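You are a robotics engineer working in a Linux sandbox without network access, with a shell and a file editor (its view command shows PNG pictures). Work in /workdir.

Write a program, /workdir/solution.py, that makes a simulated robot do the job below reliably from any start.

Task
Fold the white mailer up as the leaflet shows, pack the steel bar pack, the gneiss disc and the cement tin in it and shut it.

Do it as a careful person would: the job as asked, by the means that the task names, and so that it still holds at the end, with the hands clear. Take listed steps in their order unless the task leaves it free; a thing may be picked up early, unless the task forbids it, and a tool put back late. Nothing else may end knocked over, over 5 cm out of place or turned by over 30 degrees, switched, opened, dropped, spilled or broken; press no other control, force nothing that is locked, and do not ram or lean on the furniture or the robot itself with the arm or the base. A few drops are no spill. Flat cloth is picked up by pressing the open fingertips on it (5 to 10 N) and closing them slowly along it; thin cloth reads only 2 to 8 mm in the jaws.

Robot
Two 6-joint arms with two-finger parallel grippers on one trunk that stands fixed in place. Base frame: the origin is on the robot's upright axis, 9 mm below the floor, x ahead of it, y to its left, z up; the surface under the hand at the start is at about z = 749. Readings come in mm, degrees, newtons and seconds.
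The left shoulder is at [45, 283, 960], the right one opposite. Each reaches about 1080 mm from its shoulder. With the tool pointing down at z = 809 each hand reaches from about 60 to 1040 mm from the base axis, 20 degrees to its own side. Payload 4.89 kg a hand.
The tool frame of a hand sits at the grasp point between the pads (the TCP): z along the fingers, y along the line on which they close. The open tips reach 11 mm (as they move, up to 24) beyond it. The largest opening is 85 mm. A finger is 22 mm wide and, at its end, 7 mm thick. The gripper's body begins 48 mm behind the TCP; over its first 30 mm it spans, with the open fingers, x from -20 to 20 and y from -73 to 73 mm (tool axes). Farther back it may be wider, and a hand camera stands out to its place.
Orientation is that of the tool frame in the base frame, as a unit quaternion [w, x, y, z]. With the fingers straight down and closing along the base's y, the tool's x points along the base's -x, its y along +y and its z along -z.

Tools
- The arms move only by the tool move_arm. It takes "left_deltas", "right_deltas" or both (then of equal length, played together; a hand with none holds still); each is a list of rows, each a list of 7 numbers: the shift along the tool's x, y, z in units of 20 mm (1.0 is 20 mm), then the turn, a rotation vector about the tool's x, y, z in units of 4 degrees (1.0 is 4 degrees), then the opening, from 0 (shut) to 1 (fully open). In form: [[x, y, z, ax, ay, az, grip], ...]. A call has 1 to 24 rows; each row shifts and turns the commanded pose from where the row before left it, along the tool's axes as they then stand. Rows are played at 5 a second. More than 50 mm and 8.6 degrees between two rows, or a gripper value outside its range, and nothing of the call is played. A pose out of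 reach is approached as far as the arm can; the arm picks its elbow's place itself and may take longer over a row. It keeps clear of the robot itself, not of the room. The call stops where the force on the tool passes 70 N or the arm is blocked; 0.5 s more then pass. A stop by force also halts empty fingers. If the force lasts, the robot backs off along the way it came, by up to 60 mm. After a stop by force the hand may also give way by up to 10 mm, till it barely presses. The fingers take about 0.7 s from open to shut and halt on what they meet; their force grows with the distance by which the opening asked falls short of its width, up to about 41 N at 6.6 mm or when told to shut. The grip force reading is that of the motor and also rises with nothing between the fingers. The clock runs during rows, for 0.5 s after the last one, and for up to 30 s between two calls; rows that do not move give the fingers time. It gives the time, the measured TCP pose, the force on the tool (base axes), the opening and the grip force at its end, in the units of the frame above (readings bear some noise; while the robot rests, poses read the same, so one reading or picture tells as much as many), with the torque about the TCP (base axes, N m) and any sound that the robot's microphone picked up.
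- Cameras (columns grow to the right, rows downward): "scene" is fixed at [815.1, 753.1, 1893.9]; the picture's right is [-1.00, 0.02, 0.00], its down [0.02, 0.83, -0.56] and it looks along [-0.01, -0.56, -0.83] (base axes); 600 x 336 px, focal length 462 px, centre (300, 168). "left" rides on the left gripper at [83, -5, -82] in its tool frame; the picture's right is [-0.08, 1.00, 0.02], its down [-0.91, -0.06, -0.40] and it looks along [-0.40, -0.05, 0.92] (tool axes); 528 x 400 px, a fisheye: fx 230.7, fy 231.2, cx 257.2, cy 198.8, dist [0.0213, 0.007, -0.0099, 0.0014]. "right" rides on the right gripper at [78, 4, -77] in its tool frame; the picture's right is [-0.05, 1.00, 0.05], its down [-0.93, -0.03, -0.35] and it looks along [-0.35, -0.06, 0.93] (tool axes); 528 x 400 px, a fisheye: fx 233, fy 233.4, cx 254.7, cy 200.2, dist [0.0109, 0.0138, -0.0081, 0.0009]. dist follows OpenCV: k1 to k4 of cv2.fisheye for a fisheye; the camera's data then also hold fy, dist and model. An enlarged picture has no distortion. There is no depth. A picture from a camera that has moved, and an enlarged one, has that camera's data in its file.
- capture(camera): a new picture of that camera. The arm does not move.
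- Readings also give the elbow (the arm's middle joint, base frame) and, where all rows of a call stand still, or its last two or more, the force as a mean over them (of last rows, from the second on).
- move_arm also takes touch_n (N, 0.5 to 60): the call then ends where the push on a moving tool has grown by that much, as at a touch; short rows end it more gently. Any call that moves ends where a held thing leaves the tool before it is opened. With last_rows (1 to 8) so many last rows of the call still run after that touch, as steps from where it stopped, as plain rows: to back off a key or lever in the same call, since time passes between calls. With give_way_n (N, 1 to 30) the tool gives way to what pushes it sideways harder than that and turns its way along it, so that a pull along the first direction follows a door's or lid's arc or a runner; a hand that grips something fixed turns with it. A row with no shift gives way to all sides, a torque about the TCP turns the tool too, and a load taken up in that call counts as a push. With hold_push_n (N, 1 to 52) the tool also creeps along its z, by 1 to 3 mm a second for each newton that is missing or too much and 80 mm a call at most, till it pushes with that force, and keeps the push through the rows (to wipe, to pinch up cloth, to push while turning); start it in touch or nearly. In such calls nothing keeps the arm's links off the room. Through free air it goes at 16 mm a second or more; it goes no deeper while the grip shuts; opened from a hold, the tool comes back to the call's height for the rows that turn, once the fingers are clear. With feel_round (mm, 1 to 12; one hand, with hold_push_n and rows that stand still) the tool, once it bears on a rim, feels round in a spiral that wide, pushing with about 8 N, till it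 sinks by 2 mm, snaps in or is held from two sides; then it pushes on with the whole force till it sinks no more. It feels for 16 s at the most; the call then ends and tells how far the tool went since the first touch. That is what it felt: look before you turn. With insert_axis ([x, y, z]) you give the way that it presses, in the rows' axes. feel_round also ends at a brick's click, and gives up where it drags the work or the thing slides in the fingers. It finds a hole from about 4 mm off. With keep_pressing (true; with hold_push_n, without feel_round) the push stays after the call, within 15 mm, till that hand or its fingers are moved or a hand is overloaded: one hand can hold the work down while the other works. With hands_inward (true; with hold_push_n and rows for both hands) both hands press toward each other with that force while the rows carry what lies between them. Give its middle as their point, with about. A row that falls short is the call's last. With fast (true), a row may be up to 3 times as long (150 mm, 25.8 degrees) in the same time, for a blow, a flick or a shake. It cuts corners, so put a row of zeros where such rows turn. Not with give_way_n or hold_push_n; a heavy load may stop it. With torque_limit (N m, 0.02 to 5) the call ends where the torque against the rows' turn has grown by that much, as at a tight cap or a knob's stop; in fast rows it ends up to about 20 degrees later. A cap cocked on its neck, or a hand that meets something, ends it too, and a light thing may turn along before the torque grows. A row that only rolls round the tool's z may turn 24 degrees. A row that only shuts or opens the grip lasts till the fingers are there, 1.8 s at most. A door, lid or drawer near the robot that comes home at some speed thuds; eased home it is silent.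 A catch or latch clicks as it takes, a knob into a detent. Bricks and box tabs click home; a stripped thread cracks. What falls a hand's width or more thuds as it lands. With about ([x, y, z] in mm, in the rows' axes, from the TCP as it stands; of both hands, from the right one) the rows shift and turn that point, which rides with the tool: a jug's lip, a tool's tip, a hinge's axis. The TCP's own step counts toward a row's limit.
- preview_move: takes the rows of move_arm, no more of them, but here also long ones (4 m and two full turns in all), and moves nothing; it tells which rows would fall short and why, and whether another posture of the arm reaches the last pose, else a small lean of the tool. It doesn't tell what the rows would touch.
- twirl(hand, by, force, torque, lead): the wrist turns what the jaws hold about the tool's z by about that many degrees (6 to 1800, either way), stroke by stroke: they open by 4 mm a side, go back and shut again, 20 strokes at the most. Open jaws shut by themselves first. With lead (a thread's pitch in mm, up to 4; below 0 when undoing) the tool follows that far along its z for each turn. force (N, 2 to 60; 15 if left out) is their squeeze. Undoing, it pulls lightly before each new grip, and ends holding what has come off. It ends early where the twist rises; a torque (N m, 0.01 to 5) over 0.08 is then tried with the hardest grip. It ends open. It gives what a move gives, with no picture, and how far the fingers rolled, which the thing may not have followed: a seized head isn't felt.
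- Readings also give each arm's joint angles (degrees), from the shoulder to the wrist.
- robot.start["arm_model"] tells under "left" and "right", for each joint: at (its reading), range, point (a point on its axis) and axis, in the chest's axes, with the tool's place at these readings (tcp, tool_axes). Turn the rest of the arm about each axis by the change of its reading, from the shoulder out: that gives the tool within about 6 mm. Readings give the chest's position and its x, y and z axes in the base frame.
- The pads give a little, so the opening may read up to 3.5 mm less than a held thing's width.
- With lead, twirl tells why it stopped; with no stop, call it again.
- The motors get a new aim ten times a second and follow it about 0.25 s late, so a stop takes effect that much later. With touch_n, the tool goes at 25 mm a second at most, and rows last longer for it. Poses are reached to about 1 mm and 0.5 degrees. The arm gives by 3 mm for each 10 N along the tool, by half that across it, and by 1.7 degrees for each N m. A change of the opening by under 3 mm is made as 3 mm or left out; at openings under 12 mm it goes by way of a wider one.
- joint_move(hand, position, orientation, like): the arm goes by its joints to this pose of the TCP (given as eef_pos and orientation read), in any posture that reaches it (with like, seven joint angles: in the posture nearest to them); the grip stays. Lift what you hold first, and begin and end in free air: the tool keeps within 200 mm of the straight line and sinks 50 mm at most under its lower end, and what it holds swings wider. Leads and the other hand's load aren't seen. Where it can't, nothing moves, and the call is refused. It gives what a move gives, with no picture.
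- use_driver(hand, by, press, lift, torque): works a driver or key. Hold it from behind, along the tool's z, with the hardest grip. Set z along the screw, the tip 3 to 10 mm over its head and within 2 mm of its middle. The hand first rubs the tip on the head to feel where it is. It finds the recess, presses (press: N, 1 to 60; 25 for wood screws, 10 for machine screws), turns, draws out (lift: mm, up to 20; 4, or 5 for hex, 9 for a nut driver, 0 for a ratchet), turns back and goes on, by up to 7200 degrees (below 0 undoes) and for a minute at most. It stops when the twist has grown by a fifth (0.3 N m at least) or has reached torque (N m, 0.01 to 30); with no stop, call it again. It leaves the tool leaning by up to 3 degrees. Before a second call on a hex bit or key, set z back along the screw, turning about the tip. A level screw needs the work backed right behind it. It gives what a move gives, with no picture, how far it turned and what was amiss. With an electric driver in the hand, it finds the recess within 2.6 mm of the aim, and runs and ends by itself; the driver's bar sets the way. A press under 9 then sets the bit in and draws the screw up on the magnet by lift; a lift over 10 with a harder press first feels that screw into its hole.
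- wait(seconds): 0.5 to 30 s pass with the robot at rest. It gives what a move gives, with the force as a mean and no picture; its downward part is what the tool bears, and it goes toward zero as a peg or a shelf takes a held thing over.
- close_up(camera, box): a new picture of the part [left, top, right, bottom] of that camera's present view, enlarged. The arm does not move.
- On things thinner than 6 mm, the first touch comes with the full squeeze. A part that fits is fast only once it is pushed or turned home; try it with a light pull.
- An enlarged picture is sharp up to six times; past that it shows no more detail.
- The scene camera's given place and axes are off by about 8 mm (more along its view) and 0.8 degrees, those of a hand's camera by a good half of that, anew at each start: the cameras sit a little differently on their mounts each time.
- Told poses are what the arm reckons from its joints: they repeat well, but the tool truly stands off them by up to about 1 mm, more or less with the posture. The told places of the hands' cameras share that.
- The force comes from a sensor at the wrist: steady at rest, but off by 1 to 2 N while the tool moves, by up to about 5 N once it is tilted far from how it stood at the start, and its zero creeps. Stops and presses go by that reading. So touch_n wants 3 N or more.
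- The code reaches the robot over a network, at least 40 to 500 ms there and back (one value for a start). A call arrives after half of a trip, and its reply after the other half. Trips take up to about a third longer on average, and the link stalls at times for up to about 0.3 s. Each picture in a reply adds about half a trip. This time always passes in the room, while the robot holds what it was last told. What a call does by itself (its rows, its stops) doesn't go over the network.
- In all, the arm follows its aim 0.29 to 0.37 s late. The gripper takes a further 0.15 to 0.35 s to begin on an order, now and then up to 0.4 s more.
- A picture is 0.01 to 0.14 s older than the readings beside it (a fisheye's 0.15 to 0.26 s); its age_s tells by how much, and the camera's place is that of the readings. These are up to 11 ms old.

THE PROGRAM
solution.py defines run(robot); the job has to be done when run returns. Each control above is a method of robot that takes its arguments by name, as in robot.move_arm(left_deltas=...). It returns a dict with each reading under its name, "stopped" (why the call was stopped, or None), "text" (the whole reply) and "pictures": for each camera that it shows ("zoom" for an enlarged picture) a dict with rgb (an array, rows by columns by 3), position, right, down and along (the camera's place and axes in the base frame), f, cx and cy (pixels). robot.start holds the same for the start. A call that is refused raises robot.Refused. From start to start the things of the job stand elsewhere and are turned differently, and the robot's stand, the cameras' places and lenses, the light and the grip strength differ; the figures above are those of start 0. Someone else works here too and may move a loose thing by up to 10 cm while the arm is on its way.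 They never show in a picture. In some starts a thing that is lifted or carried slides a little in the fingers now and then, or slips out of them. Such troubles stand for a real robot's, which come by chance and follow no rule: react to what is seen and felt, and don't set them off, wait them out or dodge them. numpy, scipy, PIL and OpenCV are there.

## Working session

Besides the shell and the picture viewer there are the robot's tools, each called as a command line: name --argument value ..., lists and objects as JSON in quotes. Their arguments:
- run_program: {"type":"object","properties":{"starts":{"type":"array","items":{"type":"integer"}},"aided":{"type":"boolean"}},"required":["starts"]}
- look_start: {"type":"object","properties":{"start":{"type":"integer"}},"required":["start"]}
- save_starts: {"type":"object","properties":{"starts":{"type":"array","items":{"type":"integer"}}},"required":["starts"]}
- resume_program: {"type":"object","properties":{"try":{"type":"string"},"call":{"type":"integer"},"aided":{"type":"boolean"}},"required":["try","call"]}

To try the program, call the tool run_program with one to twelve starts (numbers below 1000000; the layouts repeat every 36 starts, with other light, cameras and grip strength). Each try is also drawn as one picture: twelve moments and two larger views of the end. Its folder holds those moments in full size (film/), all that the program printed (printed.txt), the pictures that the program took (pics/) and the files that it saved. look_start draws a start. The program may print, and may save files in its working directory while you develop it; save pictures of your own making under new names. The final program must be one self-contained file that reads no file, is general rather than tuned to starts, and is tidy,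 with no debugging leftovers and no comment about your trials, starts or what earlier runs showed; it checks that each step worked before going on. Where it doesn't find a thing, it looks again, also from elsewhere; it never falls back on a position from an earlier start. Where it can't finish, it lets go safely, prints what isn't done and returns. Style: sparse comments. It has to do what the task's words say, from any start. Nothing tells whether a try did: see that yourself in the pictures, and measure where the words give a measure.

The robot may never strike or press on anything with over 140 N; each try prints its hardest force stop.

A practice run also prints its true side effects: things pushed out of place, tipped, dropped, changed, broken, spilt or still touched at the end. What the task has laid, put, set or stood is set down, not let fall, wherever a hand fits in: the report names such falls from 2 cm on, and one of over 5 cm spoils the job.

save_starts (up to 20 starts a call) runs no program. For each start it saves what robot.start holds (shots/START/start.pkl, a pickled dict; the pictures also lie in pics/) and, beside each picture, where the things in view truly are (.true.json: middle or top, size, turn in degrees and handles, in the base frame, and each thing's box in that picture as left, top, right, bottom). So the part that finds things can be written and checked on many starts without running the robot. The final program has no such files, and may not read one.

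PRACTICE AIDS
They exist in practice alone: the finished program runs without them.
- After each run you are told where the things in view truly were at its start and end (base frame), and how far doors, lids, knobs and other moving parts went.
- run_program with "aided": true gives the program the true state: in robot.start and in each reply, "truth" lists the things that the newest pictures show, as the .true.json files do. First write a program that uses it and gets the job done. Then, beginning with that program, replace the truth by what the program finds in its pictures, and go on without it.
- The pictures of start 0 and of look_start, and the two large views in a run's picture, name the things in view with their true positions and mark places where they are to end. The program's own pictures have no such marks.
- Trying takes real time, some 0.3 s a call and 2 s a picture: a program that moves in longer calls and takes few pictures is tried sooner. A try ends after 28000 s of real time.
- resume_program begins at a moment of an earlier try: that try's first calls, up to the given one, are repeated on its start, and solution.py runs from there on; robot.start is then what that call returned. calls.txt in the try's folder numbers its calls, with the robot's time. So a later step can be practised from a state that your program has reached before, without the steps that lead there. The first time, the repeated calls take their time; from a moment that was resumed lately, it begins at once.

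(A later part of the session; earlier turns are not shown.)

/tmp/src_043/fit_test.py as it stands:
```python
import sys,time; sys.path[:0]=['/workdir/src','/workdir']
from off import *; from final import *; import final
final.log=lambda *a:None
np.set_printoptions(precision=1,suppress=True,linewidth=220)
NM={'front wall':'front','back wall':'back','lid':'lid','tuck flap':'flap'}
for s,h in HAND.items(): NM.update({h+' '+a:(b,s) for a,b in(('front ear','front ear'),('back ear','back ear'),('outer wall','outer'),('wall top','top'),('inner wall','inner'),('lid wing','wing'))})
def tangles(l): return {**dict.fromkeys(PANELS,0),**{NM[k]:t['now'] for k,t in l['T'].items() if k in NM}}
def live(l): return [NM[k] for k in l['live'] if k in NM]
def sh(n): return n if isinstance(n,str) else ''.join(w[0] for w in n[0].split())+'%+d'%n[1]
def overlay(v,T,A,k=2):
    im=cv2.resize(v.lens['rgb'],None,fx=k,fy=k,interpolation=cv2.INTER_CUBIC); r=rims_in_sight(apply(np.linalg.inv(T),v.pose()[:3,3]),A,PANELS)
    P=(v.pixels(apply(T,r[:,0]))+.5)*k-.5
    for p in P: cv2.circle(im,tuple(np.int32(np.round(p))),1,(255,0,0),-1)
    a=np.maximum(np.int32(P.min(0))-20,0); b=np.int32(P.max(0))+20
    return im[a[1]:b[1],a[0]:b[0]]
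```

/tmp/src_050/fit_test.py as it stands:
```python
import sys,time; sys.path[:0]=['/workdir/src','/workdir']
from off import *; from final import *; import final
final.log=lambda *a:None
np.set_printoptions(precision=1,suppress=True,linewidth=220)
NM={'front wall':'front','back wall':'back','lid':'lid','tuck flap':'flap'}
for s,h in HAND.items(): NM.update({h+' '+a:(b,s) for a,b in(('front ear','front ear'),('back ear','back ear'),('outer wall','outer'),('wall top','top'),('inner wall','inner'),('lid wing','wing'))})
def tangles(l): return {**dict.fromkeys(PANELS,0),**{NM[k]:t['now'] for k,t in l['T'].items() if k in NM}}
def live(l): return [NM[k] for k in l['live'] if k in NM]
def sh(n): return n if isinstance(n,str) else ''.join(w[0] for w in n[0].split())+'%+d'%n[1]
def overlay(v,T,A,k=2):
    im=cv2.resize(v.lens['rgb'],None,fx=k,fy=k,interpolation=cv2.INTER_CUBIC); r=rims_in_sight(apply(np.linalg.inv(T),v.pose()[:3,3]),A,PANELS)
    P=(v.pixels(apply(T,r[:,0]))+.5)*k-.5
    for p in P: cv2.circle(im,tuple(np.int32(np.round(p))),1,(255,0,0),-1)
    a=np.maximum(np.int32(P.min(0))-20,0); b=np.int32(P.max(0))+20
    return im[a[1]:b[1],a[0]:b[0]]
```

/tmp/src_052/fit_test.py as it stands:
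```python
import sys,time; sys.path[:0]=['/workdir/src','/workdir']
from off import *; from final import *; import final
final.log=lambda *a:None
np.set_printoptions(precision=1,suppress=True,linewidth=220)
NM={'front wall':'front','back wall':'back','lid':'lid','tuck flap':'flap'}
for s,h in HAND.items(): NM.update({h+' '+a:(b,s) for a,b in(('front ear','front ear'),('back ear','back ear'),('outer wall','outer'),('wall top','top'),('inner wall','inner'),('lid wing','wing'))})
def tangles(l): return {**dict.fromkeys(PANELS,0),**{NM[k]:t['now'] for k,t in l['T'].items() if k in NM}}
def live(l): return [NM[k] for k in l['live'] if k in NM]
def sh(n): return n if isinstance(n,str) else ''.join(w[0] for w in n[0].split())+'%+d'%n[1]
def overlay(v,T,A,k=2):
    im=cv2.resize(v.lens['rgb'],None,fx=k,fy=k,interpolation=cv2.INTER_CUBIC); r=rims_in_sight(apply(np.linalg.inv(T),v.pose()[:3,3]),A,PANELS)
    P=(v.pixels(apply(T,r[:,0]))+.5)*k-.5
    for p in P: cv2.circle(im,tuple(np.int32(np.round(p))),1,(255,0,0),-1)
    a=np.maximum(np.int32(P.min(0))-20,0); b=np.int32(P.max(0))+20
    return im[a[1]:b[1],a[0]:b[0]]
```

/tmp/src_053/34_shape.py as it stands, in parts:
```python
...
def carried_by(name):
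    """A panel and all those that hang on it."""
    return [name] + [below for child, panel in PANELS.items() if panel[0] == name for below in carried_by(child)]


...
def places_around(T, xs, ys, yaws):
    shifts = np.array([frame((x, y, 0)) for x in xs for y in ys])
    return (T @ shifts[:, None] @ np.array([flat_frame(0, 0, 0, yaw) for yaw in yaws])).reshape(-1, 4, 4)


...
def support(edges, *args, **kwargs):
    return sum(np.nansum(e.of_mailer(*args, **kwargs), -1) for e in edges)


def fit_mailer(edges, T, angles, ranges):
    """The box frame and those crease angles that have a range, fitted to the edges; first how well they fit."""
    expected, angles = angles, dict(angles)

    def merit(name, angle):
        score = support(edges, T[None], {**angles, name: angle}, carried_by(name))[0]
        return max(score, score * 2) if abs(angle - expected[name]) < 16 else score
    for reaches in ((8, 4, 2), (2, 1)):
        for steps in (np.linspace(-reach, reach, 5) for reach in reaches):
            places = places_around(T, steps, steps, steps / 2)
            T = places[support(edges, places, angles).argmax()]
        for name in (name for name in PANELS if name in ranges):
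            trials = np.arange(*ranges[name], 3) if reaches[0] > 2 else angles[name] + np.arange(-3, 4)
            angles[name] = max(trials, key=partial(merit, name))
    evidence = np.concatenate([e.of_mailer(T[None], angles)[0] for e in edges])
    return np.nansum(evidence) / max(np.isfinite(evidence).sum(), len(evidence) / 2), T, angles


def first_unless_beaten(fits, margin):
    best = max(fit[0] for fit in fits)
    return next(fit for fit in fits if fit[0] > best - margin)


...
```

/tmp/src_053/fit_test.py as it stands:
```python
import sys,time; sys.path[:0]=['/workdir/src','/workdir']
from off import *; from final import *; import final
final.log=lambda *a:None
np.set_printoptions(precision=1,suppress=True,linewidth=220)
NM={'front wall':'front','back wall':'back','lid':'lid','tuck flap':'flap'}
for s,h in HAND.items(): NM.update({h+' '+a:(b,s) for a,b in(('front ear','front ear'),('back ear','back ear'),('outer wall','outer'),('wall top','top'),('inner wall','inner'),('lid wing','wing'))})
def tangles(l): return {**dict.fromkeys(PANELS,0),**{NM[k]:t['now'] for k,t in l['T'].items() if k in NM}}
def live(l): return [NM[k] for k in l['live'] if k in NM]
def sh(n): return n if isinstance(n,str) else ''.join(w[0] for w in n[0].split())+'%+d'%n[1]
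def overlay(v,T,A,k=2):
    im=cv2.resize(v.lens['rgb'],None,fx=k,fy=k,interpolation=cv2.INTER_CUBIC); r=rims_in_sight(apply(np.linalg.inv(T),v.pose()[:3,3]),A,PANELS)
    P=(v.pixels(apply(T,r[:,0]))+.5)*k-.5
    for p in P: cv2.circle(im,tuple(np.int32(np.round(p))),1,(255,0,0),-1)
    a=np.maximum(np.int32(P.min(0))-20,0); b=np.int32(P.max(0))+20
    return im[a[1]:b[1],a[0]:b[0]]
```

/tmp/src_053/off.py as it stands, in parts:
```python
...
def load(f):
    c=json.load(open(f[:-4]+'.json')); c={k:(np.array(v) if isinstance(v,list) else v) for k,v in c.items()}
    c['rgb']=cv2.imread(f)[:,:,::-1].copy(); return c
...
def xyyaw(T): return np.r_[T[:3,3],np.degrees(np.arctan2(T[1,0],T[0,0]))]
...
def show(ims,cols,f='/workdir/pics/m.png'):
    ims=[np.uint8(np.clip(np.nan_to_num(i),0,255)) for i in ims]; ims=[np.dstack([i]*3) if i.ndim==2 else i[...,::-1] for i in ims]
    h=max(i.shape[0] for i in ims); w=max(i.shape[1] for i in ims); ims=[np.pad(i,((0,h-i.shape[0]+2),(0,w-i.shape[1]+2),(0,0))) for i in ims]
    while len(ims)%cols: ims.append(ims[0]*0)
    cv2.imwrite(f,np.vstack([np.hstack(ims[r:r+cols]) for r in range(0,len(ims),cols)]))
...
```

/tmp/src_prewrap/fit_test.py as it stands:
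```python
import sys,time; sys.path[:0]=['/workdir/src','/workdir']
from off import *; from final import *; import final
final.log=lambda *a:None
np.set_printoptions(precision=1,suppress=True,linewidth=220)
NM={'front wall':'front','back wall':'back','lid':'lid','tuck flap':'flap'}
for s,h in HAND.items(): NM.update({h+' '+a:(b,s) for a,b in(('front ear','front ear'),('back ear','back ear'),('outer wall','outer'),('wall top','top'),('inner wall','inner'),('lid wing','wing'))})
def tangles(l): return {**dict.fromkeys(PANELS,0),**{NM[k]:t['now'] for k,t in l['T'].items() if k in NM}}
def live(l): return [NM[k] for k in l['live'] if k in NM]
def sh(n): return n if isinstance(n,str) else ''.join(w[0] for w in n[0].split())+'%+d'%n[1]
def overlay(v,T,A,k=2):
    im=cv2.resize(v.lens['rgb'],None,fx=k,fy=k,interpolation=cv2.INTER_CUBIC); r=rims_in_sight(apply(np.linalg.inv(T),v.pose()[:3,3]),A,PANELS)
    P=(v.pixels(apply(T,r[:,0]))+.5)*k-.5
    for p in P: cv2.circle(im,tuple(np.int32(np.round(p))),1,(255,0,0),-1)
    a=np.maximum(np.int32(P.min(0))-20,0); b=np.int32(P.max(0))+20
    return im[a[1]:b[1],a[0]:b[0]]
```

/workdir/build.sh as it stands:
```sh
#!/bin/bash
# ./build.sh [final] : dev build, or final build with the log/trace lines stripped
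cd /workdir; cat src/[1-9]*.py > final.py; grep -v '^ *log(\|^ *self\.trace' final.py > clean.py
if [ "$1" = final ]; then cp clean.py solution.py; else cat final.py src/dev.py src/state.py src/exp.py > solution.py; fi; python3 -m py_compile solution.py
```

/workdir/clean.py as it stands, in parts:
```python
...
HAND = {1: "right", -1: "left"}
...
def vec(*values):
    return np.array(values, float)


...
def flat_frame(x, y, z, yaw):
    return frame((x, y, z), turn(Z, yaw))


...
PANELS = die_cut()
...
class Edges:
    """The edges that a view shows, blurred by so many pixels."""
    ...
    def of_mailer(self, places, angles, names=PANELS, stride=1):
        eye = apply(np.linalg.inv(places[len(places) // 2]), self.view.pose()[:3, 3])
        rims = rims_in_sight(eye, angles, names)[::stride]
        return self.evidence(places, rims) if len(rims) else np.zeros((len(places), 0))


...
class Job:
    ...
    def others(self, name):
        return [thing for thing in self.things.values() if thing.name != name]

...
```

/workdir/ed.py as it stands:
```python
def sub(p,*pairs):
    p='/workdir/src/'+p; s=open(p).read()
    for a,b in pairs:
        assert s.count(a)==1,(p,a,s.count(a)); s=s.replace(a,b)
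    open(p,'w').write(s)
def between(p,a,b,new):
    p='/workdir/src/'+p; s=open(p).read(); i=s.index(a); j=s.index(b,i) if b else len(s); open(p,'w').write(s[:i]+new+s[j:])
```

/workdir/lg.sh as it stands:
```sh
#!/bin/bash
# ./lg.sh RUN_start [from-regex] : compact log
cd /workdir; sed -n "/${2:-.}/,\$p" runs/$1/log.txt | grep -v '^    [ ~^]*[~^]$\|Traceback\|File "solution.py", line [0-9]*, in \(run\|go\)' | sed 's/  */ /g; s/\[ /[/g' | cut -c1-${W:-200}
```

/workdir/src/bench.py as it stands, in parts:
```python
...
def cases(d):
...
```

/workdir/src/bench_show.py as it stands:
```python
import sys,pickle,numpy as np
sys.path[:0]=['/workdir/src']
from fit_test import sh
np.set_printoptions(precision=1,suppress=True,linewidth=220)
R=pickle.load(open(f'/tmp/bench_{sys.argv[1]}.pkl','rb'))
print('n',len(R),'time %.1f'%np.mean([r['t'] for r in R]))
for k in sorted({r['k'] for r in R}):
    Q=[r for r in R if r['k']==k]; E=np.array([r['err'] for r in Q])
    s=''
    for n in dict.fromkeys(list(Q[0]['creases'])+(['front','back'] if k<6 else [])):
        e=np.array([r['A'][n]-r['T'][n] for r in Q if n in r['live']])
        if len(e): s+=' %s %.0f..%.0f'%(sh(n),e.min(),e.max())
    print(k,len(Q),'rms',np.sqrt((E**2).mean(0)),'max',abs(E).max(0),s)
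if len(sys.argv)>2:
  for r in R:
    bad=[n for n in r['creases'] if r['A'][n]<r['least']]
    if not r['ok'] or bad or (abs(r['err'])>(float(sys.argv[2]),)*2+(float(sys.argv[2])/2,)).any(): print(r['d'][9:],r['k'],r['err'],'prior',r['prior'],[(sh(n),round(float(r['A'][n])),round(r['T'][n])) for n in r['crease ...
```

```bash
cd /workdir && python3 - <<'E'
import pickle
R=pickle.load(open('/tmp/bench_base.pkl','rb'))
for r in R[:4]: print(r['k'],r['live'],r['creases'],{k:round(v) for k,v in r['T'].items() if abs(v)>1},{k:round(float(v)) for k,v in r['A'].items() if abs(v)>1})
E
W=250 ./lg.sh 060_start174 'state 2' | head -30
```

```text
2 [('wing', -1), ('wing', 1), ('inner', 1), ('inner', -1), ('top', 1), ('top', -1), ('front ear', 1), ('front ear', -1), ('outer', 1), ('outer', -1), ('back ear', -1)] ['back'] {'front': 1, 'back': 82, 'flap': 1, ('back ear', 1): -5, ('back ear', -1): -5} {'back': 81, 'flap': 8, ('front ear', 1): -3, ('back ear', 1): -2, ('wing', 1): 2, ('back ear', -1): -3}
3 [('front ear', -1), ('front ear', 1), ('wing', 1), ('inner', 1), ('wing', -1), ('inner', -1), ('top', 1), ('top', -1), ('outer', 1), ('outer', -1), ('back ear', 1)] ['front'] {'front': 84, 'back': 81, 'flap': 1, ('front ear', 1): -6, ('back ear', 1): -5, ('front ear', -1): -6, ('back ear', -1): -5} {'front': 84, 'back': 82, 'lid': -3, 'flap': 13, ('front ear', 1): -4, ('back ear', 1): -3, ('front ear', -1): -4, ('back ear', -1): -3}
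4 [('front ear', 1), ('front ear', -1), ('inner', -1), ('inner', 1), ('wing', -1), ('top', -1), ('wing', 1), ('top', 1), ('outer', -1), ('outer', 1), ('back ear', -1)] [('front ear', -1), ('back ear', -1)] {'front': 78, 'back': 75, 'flap': 1, ('front ear', 1): -6, ('back ear', 1): -5, ('front ear', -1): 93, ('back ear', -1): 90} {'front': 79, 'back': 77, 'lid': -6, 'flap': 18, ('front ear', 1): -4, ('back ear', 1): -9, ('front ear', -1): 92, ('back ear', -1): 91, ('wing', -1): 4}
5 [('front ear', -1), ('inner', -1), ('front ear', 1), ('inner', 1), ('top', -1), ('top', 1), ('wing', -1), ('wing', 1), ('outer', -1), ('outer', 1), ('back ear', -1)] [('front ear', 1), ('back ear', 1)] {'front': 76, 'back': 72, 'flap': 1, ('front ear', 1): 93, ('back ear', 1): 89, ('front ear', -1): 92, ('back ear', -1): 90} {'front': 77, 'back': 74, 'lid': -3, 'flap': 5, ('front ear', 1): 92, ('back ear', 1): 90, ('front ear', -1): 94, ('back ear', -1): 92}
== state 2 call 129
-- 2 raising the back wall
132 212.6 tipped l[-110 286 43] e1 w0 F[-1 -1 -1] r[-1 -121 -6] e2 w85 F[0 0 3] box [1 -3 0 12] fw=-4
133 213.9 under l[-67 270 43] e1 w0 F[0 -1 -1] r[-1 -121 -6] e2 w85 F[0 0 3] box [1 -3 0 12] fw=-4
135 218.7 pressed l[-67 269 43] e1 w0 F[-1 -1 -2] r[0 -29 11] e0 w86 F[4 4 34] box [1 -2 -1 0] bw=12 fw=1 l=9 tf=1
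137 231.7 held l[0 25 33] e6 w0 F[-1 9 8] r[0 -29 11] e0 w86 F[3 4 36] box [1 -2 -1 0] bw=141 fw=1 lbe=-13 l=-9 rbe=-13
 ~~ drift right [-2.3 0.5 -0.8] 0.57
 fits 0.58 0.58 {'front': 1, ('front ear', 1): -4, ('front ear', -1): -4, 'back': 81, 'lid': -1, 'flap': 0, ('wing', 1): 0, ('wing', -1): 0, ('back ear', 1): -1, ('back ear', -1): -2}
 fits 0.57 0.57 {'front': 1, ('front ear', 1): -4, ('front ear', -1): -4, 'back': 81, 'lid': 0, 'flap': -4, ('wing', 1): -1, ('wing', -1): -1, ('back ear', 1): -1, ('back ear', -1): -2}
145 242.2 inspected l[-221 -70 171] e1 w0 F[-1 0 -2] r[219 -64 171] e0 w0 F[-1 0 0] box [-1 -1 0 0] rbe=-1
== state 3 call 145
-- 3 raising the front wall
150 266.5 held l[-30 18 3] e4 w0 F[-3 4 33] r[39 -30 27] e5 w0 F[-1 -7 7] box [-1 4 2 0] bw=79 fw=141 lbe=-1 lfe=-12 rbe=-1 rfe=-12
 fits 0.61 0.61 {'front': 84, ('front ear', 1): -1, ('front ear', -1): 0, 'back': 78, 'lid': 2, 'flap': -3, ('wing', 1): 0, ('wing', -1): -1, ('back ear', 1): 0, ('back ear', -1): -1}
 fits 0.61 0.62 {'front': 84, ('front ear', 1): -1, ('front ear', -1): 0, 'back': 81, 'lid': -4, 'flap': 3, ('wing', 1): 0, ('wing', -1): -1, ('back ear', 1): -1, ('back ear', -1): -2}
158 277.0 inspected l[-218 -69 170] e1 w0 F[-1 0 -1] r[221 -79 171] e1 w0 F[-1 0 0] box [1 -1 0 0] lbe=-1
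== state 4 call 158
-- 4 folding the left ears in
162 292.4 ear l[-63 -38 21] e2 w0 F[-2 1 -1] r[28 -2 3] e0 w0 F[5 -5 34] box [0 0 0 0] bw=79 fw=77 lbe=-1 lfe=160 rbe=-1
166 307.2 ear l[-64 40 21] e1 w0 F[-1 0 0] r[28 -2 3] e0 w0 F[3 -2 34] box [0 0 0 0] bw=72 fw=76 lbe=157 lfe=91 rbe=-1
 fits 0.42 0.42 {'front': 81, ('front ear', 1): -1, ('front ear', -1): -2, 'back': 71, 'lid': 2, 'flap': 0, ('wing', 1): 3, ('wing', -1): -16, ('back ear', 1): 0, ('back ear', -1): 88}
 fits 0.42 0.42 {'front': 81, ('front ear', 1): -1, ('front ear', -1): -2, 'back': 71, 'lid': 2, 'flap': 0, ('wing', 1): 3, ('wing', -1): -16, ('back ear', 1): 0, ('back ear', -1): 88}
175 320.4 inspected l[-223 -53 171] e1 w0 F[0 0 -2] r[217 -72 171] e1 w0 F[-1 1 -1] box [0 7 -2 0] lbe=91 lfe=91
!! not folded
179 336.2 ear l[-64 -38 21] e1 w0 F[-1 1 -1] r[28 1 3] e0 w0 F[3 -4 35] box [0 7 -2 0] bw=72 fw=76 lbe=91 lfe=172
183 349.9 ear l[-64 39 21] e1 w0 F[-1 1 -1] r[28 1 3] e0 w0 F[3 -4 35] box [-1 7 -2 0] bw=71 fw=75 lbe=146 lfe=101
 fits 0.44 0.44 {'front': 80, ('front ear', 1): -1, ('front ear', -1): 2, 'back': 70, 'lid': 3, 'flap': -2, ('wing', 1): 1, ('wing', -1): -21, ('back ear', 1): -1, ('back ear', -1): 88}
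 fits 0.44 0.44 {'front': 80, ('front ear', 1): -1, ('front ear', -1): 2, 'back': 70, 'lid': 3, 'flap': -2, ('wing', 1): 1, ('wing', -1): -21, ('back ear', 1): -1, ('back ear', -1): 88}
192 362.3 inspected l[-220 -69 171] e1 w0 F[0 0 -2] r[220 -71 170] e1 w0 F[0 1 0] box [1 8 -2 0] lfe=101
!! not folded
```

```bash
cd /workdir && python3 - <<'E'
import sys; sys.path.insert(0,'/workdir')
from ed import *
sub('34_shape.py',("""    for reaches in ((8, 4, 2), (2, 1)):
        for steps in (np.linspace(-reach, reach, 5) for reach in reaches):
            places = places_around(T, steps, steps, steps / 2)
            T = places[support(edges, places, angles).argmax()]
""","""    fixed = [name for name in PANELS if not any(name in carried_by(crease) for crease in ranges)]
    for reaches, names in (((8, 4, 2, 1), fixed), ((2, 1), PANELS)):
        for steps in (np.linspace(-reach, reach, 5) for reach in reaches):
            places = places_around(T, steps, steps, steps / 2)
            T = places[support(edges, places, angles, names).argmax()]
"""))
E
sed -i "s/for r in Q if n in r\['live'\]\]/for r in Q if n in r['live'] or (isinstance(n,str) and abs(r['A'][n]-r['T'][n])<30)]/" src/bench_show.py
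./build.sh; time timeout 570 python3 src/bench.py a 050,052,060 2,3,4,5; python3 src/bench_show.py base; python3 src/bench_show.py a 3
```

```text
n 131 time 4.4
2 33 rms [0.7 1.  0.4] max [2.1 1.9 0.9]  back -2..1 front -1..1
3 33 rms [1.  1.1 0.3] max [2.5 2.6 0.7]  front -1..2 back -3..2
4 33 rms [0.9 1.9 0.6] max [2.7 7.3 2. ]  fe-1 -93..4 be-1 -3..3 front -1..7 back -2..2
5 32 rms [1.  1.6 0.4] max [3.1 7.8 1.6]  fe+1 -3..2 be+1 1..2 front -1..7 back -3..4
n 131 time 4.2
2 33 rms [0.7 1.1 0.4] max [2.1 2.3 0.9]  back -2..2 front -2..1
3 33 rms [1.3 3.  0.7] max [ 3.6 10.6  2.6]  front -11..9 back -5..2
4 33 rms [1.  1.4 0.3] max [3.2 4.7 1.1]  fe-1 -2..4 be-1 -4..3 front -0..6 back -2..2
5 32 rms [0.9 3.3 1.1] max [ 2.5 10.4  3.4]  fe+1 -94..1 be+1 1..2 front -1..9 back -5..3
53 3 [ 1.3 -9.1 -1.9] prior [ 1.7 -3.6  1.6] [('front', 93, 84)] [['0.41', '0.41'], ['0.41', '0.41']]
76 3 [ 1.  -2.4  0.6] prior [ 1.  -2.4  0.6] [('front', 0, 85)] [['0.28', '0.28'], ['0.24', '0.24']]
76 5 [ 0.2 -8.6  3.1] prior [ 1.3 -0.  -0.7] [('fe+1', 92, 92), ('be+1', 87, 155)] [['0.31', '0.31'], ['0.31', '0.31']]
80 3 [3.6 3.2 0.2] prior [ 2.7 -2.7  1.7] [('front', 83, 84)] [['0.37', '0.37'], ['0.38', '0.56']]
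90 3 [0.  5.9 1.4] prior [ 2.6 -4.   1.1] [('front', 79, 83)] [['0.32', '0.32'], ['0.32', '0.45']]
91 3 [ 0.2 -0.   0. ] prior [ 1.2 -2.5  1.3] [('front', 51, 85)] [['0.29', '0.29'], ['0.28', '0.55']]
96 4 [ 3.2  0.8 -0.1] prior [2.7 0.8 0.1] [('fe-1', 92, 93), ('be-1', 89, 92)] [['0.59', '0.59'], ['0.59', '0.59']]
96 5 [ 0.9 -8.4 -3.4] prior [ 4.1 -1.1 -1.6] [('fe+1', 0, 94), ('be+1', 82, 150)] [['0.33', '0.33'], ['0.33', '0.33']]
98 3 [ 1.3  3.8 -1. ] prior [ 1.7 -3.2  1. ] [('front', 82, 84)] [['0.22', '0.22'], ['0.22', '0.45']]
160 3 [  1.4 -10.6  -2.6] prior [ 2.1 -3.3  1.9] [('front', 74, 85)] [['0.38', '0.38'], ['0.38', '0.37']]
162 4 [ 2.  -4.7 -1.1] prior [ 2.4 -0.2  0.2] [('fe-1', 92, 91), ('be-1', 90, 90)] [['0.55', '0.55'], ['0.51', '0.51']]
162 5 [  1.7 -10.4  -3.1] prior [-0.1 -5.3 -1.3] [('fe+1', -1, 94), ('be+1', 78, 150)] [['0.34', '0.34'], ['0.34', '0.34']]
171 5 [-2.5 -7.9  2.9] prior [-1.9 -0.6 -0.6] [('fe+1', 91, 94), ('be+1', 84, 157)] [['0.34', '0.34'], ['0.33', '0.33']]
real	4m50.460s
user	9m2.441s
sys	0m19.590s
```

```bash
cd /workdir && cat > /tmp/b2.py <<'E'
import sys,os; sys.path[:0]=['/workdir/src']
os.environ['OMP_NUM_THREADS']='1'
ARG=sys.argv[1:]; sys.argv=sys.argv[:1]
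from bench import *
def fit(edges,T,angles,ranges,mode,soft):
    expected, angles = angles, dict(angles)
    def merit(name, angle):
        score = support(edges, T[None], {**angles, name: angle}, carried_by(name))[0]
        return max(score, score * 2) if abs(angle - expected[name]) < 16 else score
    fixed = [name for name in PANELS if not any(name in carried_by(crease) for crease in ranges)]
    def pose(E,reach,n,names,stride=1):
        steps=np.linspace(-reach,reach,n); places = places_around(T, steps, steps, steps / 2)
        return places[support(E, places, angles, names,stride).argmax()]
    def ang(full):
        for name in (name for name in PANELS if name in ranges):
            trials = np.arange(*ranges[name], 3) if full else angles[name] + np.arange(-3, 4)
            angles[name] = max(trials, key=partial(merit, name))
    names=fixed if 'f' in mode else PANELS
    T=pose(soft if 's' in mode else edges,8,9,names,3); T=pose(edges,2,5,names); ang(1)
    T=pose(edges,2,5,PANELS); T=pose(edges,1,5,PANELS); ang(0)
    evidence = np.concatenate([e.of_mailer(T[None], angles)[0] for e in edges])
    return np.nansum(evidence) / max(np.isfinite(evidence).sum(), len(evidence) / 2), T, angles
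MODES=ARG[0].split(',')
def one(d):
    out=[]; rng=np.random.default_rng(int(d.split('start')[1]))
    for k,L,A,args in cases(d):
        if k not in (3,4,5): continue
        creases,least,usual,*others=args
        shape=A|dict.fromkeys([*creases,*(others[0] if others else ())],usual)
        loose = ["lid", "flap"] if shape["inner", -1] > 45 else carried_by("front") + carried_by("back")
        ranges = {name: shape[name] + vec(-12, 13) for name in loose} | dict.fromkeys(creases, (-12, 121))
        E=[Edges(v) for v in L['V']]; S=[Edges(v,1.6) for v in L['V']]
        T=L['true']@flat_frame(*rng.uniform(-5,5,2),0,rng.uniform(-2.5,2.5))
        row=[]
        for m in MODES:
            t=time.time(); f,B,a=fit(E,T,shape,ranges,m,S); row.append([f,*xyyaw(np.linalg.inv(L['true'])@B)[[0,1,3]],time.time()-t])
        out.append(row)
    return out
if __name__=='__main__':
    D=[os.path.basename(d) for g in '050,052,060'.split(',') for d in sorted(glob.glob(f'/workdir/runs/{g}*'))]
    with Pool(2) as p: R=np.array(sum(p.map(one,D,1),[]))
    best=R[:,:,0].max(1)
    for i,m in enumerate(MODES):
        E=R[:,i,1:4]; print(m,'bad',(abs(E)>(3.6,3.6,1.3)).any(1).sum(),'of',len(R),'short',(R[:,i,0]<best-.05).sum(),'rms',np.sqrt((E**2).mean(0)),'max',abs(E).max(0),'fit %.3f t %.2f'%(R[:,i,0].mean(),R[:,i,4].mean()))
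    E=R[np.arange(len(R)),R[:,:,0].argmax(1),1:4]; print('best',abs(E).max(0),best.min())
E
time timeout 570 python3 /tmp/b2.py a,f,as,fs
```

```text
a bad 3 of 98 short 9 rms [1.  1.5 0.4] max [3.2 7.8 2.2] fit 0.636 t 0.64
f bad 8 of 98 short 6 rms [1.  2.8 0.8] max [ 2.9 11.1  3.5] fit 0.634 t 0.58
as bad 3 of 98 short 9 rms [1.  1.6 0.5] max [3.2 7.8 2.2] fit 0.637 t 0.64
fs bad 12 of 98 short 10 rms [1.  3.3 1. ] max [ 2.9 12.2  3.7] fit 0.622 t 0.58
best [3.2 7.8 2.2] 0.39465222340830397
real	2m10.379s
user	4m10.063s
sys	0m2.161s
```

```bash
cd /workdir && cat > /tmp/b3.py <<'E'
import sys,os; sys.path[:0]=['/workdir/src']
sys.argv=sys.argv[:1]
from bench import *
ims=[]
for d,K in (('060_start162',5),('050_start76',5),('060_start174',4)):
    for k,L,A,args in cases(d):
        if k!=K: continue
        TA=tangles(L); TA['back ear',1]=90 if k==5 else 0
        print(d,L['T']['white mailer']['tilt'],L['T']['white mailer']['foot_top_z'][0]-L['box'][2,3],{sh(n):round(a) for n,a in TA.items() if abs(a)>1})
        E=[Edges(v) for v in L['V']]; fixed=['floor']+[(n,s) for n in('outer','top','inner') for s in HAND]
        for names in (fixed,PANELS):
            ys=np.arange(-12,7,1.); yaws=np.arange(-4,4.1,.5)
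            S=support(E,places_around(L['true'],np.arange(-3,3.1),ys,yaws),TA,names).reshape(7,len(ys),len(yaws)).max(0)
            print(S.max(1).round().astype(int),yaws[S.argmax(1)])
        ims+=[overlay(v,L['true'],TA,2) for v in L['V']]
show(ims,2)
E
python3 /tmp/b3.py
```

```text
060_start162 0 0.4455377458172052 {'front': 63, 'back': 74, 'flap': 1, 'fe+1': 94, 'be+1': 90, 'fe-1': 91, 'be-1': 90}
[109 106  95  79  59  61  64  71  83  97 113 139 162 166 145 109  80  77  68] [-3.5 -3.5 -3.  -3.  -2.5 -2.  -1.5 -1.5 -1.  -0.5 -0.5  0.   0.   0.   0.   0.5  1.   1.5  2. ]
[109 127 130 128 136 170 214 258 315 367 440 518 562 552 482 373 282 235 194] [-3.  -3.  -3.  -3.  -2.5 -1.5 -1.5 -1.  -1.  -0.5  0.5  0.5  0.5  0.5  0.5  0.5  1.5  1.5  2. ]
050_start76 0 -0.4072964502581726 {'front': 78, 'back': 72, 'flap': 1, 'fe+1': 92, 'be+1': 90, 'fe-1': 92, 'be-1': 92}
[163 162 153 148 129  98  81  62  66  87 111 140 161 150 120  84  65  56  47] [-3.  -3.5 -3.5  3.   3.   3.5  4.   4.  -1.  -0.5  0.5  0.   0.   0.   0.5  1.   1.   1.5  2. ]
[186 197 217 236 230 214 197 240 282 351 428 503 566 562 491 379 262 186 148] [-3.5 -3.5  3.   3.   3.   3.   2.   1.5  1.5 -0.5  0.5  0.   0.   0.   0.5  0.5  1.5  1.5  2.5]
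060_start174 0 0.25925330903203303 {'front': 76, 'back': 72, 'flap': -1, 'fe-1': 91, 'be-1': 91}
[114 110 124 141 143 132 105  97  93  86 100 111 136 140 124 104  92  85  83] [ 3.   3.   2.   2.   2.5  2.5  2.5  3.5  3.5  4.  -1.  -0.5 -0.5 -0.5 -0.5  0.   0.5  1.   1. ]
[211 216 226 245 258 258 244 224 265 315 403 472 542 555 504 405 304 229 183] [ 3.   3.5  2.5  2.5  2.5  2.5  2.  -2.   0.5 -1.5 -1.  -0.5 -0.5 -0.5  0.   0.   0.5  1.   1.5]
```

View /workdir/pics/m.png

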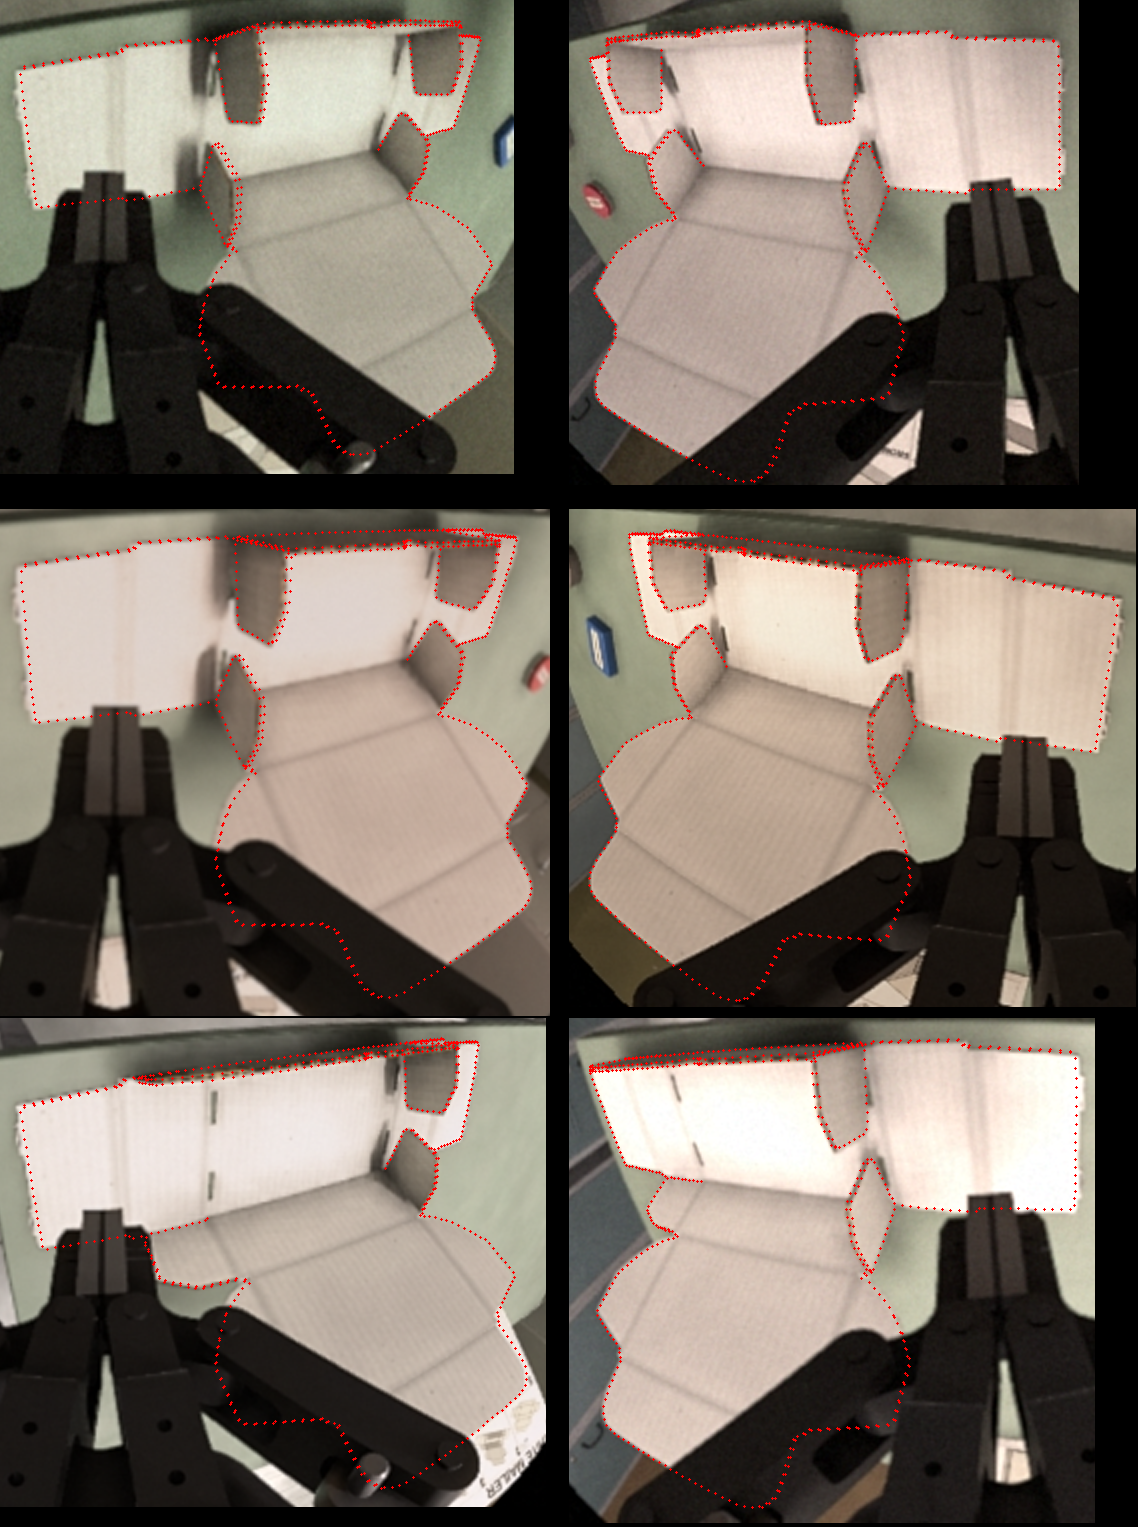

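```bash
cd /workdir && python3 - <<'E'
s=open('/tmp/b2.py').read()
s=s.replace("""    T=pose(soft if 's' in mode else edges,8,9,names,3); T=pose(edges,2,5,names); ang(1)
    T=pose(edges,2,5,PANELS); T=pose(edges,1,5,PANELS); ang(0)
""","""    steps=np.linspace(-8,8,7 if '7' in mode else 9); places = places_around(T, steps, steps, steps / 2)
    tr=angles['back']+np.arange(-9,7,3)
    S=np.array([support(soft if 's' in mode else edges,places,angles|{'back':a},stride=5) for a in tr])
    T=places[S.max(0).argmax()]; angles['back']=tr[S.max(1).argmax()]
    T=pose(edges,2,5,names); ang(1)
    T=pose(edges,2,5,PANELS); T=pose(edges,1,5,PANELS); ang(0)
""")
open('/tmp/b2.py','w').write(s)
E
time timeout 570 python3 /tmp/b2.py j,j7,j7s
```

```text
j bad 3 of 98 short 2 rms [0.9 1.6 0.4] max [3.2 7.8 2.2] fit 0.634 t 0.77
j7 bad 4 of 98 short 0 rms [1.  1.6 0.4] max [3.6 8.8 2.1] fit 0.637 t 0.68
j7s bad 4 of 98 short 6 rms [1.  1.6 0.4] max [3.6 8.7 2. ] fit 0.631 t 0.68
best [3.2 8.8 2.1] 0.4138027734920039
real	1m54.821s
user	3m41.131s
sys	0m1.259s
```

```bash
cd /workdir && python3 - <<'E'
s=open('/tmp/b2.py').read()
s=s.replace("        out.append(row)","""            if (abs(np.array(row[-1][1:4]))>(3.6,3.6,1.3)).any(): print(d,k,m,np.array(row[-1])*(10,1,1,1,1),[(sh(n),round(shape[n]),round(a[n]),round(tangles(L)[n])) for n in ranges])
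        out.append(row)""")
open('/tmp/b2.py','w').write(s)
E
time timeout 570 python3 /tmp/b2.py j
```

```text
060_start162 4 j [ 5.4  1.1 -5.  -0.3  0.9] [('front', 72, 71, 65), ('fe+1', -1, 0, -1), ('fe-1', 91, 92, 91), ('back', 80, 74, 75), ('lid', -2, -2, 0), ('flap', 3, 6, 1), ('w+1', -2, -4, 0), ('w-1', -1, 0, 0), ('be+1', 0, -8, -1), ('be-1', 91, 91, 90)]
060_start162 5 j [ 3.8  0.4 -7.8 -1.4  0.9] [('front', 72, 71, 63), ('fe+1', 91, 84, 94), ('fe-1', 95, 95, 91), ('back', 75, 74, 74), ('lid', -2, -1, 0), ('flap', 15, 4, 1), ('w+1', -9, -12, 0), ('w-1', 2, 1, 0), ('be+1', 91, 82, 150), ('be-1', 92, 90, 90)]
060_start174 4 j [ 4.2  0.1 -7.8  2.2  0.8] [('front', 84, 81, 76), ('fe+1', -1, -1, 0), ('fe-1', 91, -4, 91), ('back', 78, 71, 72), ('lid', 2, 3, 0), ('flap', -3, -2, -1), ('w+1', 0, 2, 0), ('w-1', -1, -16, 0), ('be+1', 0, 0, -1), ('be-1', 91, 87, 91)]
j bad 3 of 98 short 0 rms [0.9 1.6 0.4] max [3.2 7.8 2.2] fit 0.634 t 0.77
best [3.2 7.8 2.2] 0.3826782170779109
real	0m46.536s
user	1m29.094s
sys	0m0.890s
```

```bash
cd /workdir && python3 - <<'E'
s=open('/tmp/b2.py').read()
a=s.index("    tr=angles['back']"); b=s.index("    T=pose(edges,2,5,names); ang(1)")
s=s[:a]+"""    st=3 if '3' in mode else 5
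    S=support(edges,places,angles,fixed,st)
    for name in (name for name in ranges if PANELS[name][0] in fixed):
        S+=np.max([support(edges,places,{**angles,name:angles[name]+g},carried_by(name),st) for g in range(-9,7,3)],axis=0)
    T=places[S.argmax()]
"""+s[b:].replace("T=pose(edges,2,5,names); ang(1)","ang(1)")
open('/tmp/b2.py','w').write(s)
E
time timeout 570 python3 /tmp/b2.py j,j3
```

```text
052_start96 5 j [ 5.5  3.7 -0.1 -0.5  0.7] [('front', 81, 78, 77), ('fe+1', 91, 96, 94), ('fe-1', 91, 90, 92), ('back', 75, 70, 70), ('lid', -2, -3, 0), ('flap', 4, 8, 1), ('w+1', -4, 0, 0), ('w-1', 3, 4, 0), ('be+1', 91, 89, 150), ('be-1', 89, 89, 92)]
060_start162 4 j [ 5.4  1.1 -5.  -0.3  0.7] [('front', 72, 71, 65), ('fe+1', -1, 0, -1), ('fe-1', 91, 92, 91), ('back', 80, 74, 75), ('lid', -2, -2, 0), ('flap', 3, 6, 1), ('w+1', -2, -4, 0), ('w-1', -1, 0, 0), ('be+1', 0, -8, -1), ('be-1', 91, 91, 90)]
060_start162 4 j3 [ 5.1  2.1 -5.5  0.5  0.8] [('front', 72, 71, 65), ('fe+1', -1, -1, -1), ('fe-1', 91, 91, 91), ('back', 80, 74, 75), ('lid', -2, -2, 0), ('flap', 3, 6, 1), ('w+1', -2, -2, 0), ('w-1', -1, -3, 0), ('be+1', 0, -7, -1), ('be-1', 91, 89, 90)]
j bad 2 of 98 short 1 rms [1.1 1.2 0.3] max [3.7 5.  0.7] fit 0.651 t 0.72
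j3 bad 1 of 98 short 1 rms [1.2 1.2 0.3] max [3.6 5.5 0.6] fit 0.651 t 0.80
best [3.6 5.  0.7] 0.5369833571137003
real	1m23.711s
user	2m41.889s
sys	0m0.909s
```

```bash
cd /workdir && python3 - <<'E'
import sys; sys.path.insert(0,'/workdir')
from ed import *
between('34_shape.py','def fit_mailer(','def first_unless_beaten(','''def rough_place(edges, T, angles, loose):
    """The best box frame near T, with each loose part free to have sprung back a little."""
    steps = np.arange(-8, 9, 2)
    places = places_around(T, steps, steps, steps / 2)
    fixed = [name for name in PANELS if not any(name in carried_by(crease) for crease in loose)]
    scores = support(edges, places, angles, fixed, 5)
    for name in (name for name in loose if PANELS[name][0] in fixed):
        trials = ({**angles, name: angles[name] + change} for change in range(-9, 7, 3))
        scores += np.max([support(edges, places, trial, carried_by(name), 5) for trial in trials], axis=0)
    return places[scores.argmax()]


def fit_mailer(edges, T, angles, ranges):
    """The box frame and those crease angles that have a range, fitted to the edges; first how well they fit."""
    expected, angles, T = angles, dict(angles), rough_place(edges, T, angles, ranges)

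    def merit(name, angle):
        score = support(edges, T[None], {**angles, name: angle}, carried_by(name))[0]
        return max(score, score * 2) if abs(angle - expected[name]) < 16 else score
    loose = [name for name in PANELS if name in ranges]
    for name in loose:
        angles[name] = max(np.arange(*ranges[name], 3), key=partial(merit, name))
    for steps in (np.linspace(-reach, reach, 5) for reach in (2, 1)):
        places = places_around(T, steps, steps, steps / 2)
        T = places[support(edges, places, angles).argmax()]
    for name in loose:
        angles[name] = max(angles[name] + np.arange(-3, 4), key=partial(merit, name))
    evidence = np.concatenate([e.of_mailer(T[None], angles)[0] for e in edges])
    return np.nansum(evidence) / max(np.isfinite(evidence).sum(), len(evidence) / 2), T, angles


''')
E
sed -n 78,122p src/34_shape.py
./build.sh; (python3 src/bench.py b 050,052,060 > /tmp/bench_b.txt 2>&1 &) 
```

```text
        return np.log1p(np.minimum(across / (along + 0.015), 12)) - 0.8

    def of_mailer(self, places, angles, names=PANELS, stride=1):
        eye = apply(np.linalg.inv(places[len(places) // 2]), self.view.pose()[:3, 3])
        rims = rims_in_sight(eye, angles, names)[::stride]
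        return self.evidence(places, rims) if len(rims) else np.zeros((len(places), 0))


def support(edges, *args, **kwargs):
    return sum(np.nansum(e.of_mailer(*args, **kwargs), -1) for e in edges)


def rough_place(edges, T, angles, loose):
    """The best box frame near T, with each loose part free to have sprung back a little."""
    steps = np.arange(-8, 9, 2)
    places = places_around(T, steps, steps, steps / 2)
    fixed = [name for name in PANELS if not any(name in carried_by(crease) for crease in loose)]
    scores = support(edges, places, angles, fixed, 5)
    for name in (name for name in loose if PANELS[name][0] in fixed):
        trials = ({**angles, name: angles[name] + change} for change in range(-9, 7, 3))
        scores += np.max([support(edges, places, trial, carried_by(name), 5) for trial in trials], axis=0)
    return places[scores.argmax()]


def fit_mailer(edges, T, angles, ranges):
    """The box frame and those crease angles that have a range, fitted to the edges; first how well they fit."""
    expected, angles, T = angles, dict(angles), rough_place(edges, T, angles, ranges)

    def merit(name, angle):
        score = support(edges, T[None], {**angles, name: angle}, carried_by(name))[0]
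        return max(score, score * 2) if abs(angle - expected[name]) < 16 else score
    loose = [name for name in PANELS if name in ranges]
    for name in loose:
        angles[name] = max(np.arange(*ranges[name], 3), key=partial(merit, name))
    for steps in (np.linspace(-reach, reach, 5) for reach in (2, 1)):
        places = places_around(T, steps, steps, steps / 2)
        T = places[support(edges, places, angles).argmax()]
    for name in loose:
        angles[name] = max(angles[name] + np.arange(-3, 4), key=partial(merit, name))
    evidence = np.concatenate([e.of_mailer(T[None], angles)[0] for e in edges])
    return np.nansum(evidence) / max(np.isfinite(evidence).sum(), len(evidence) / 2), T, angles


def first_unless_beaten(fits, margin):
    best = max(fit[0] for fit in fits)
```

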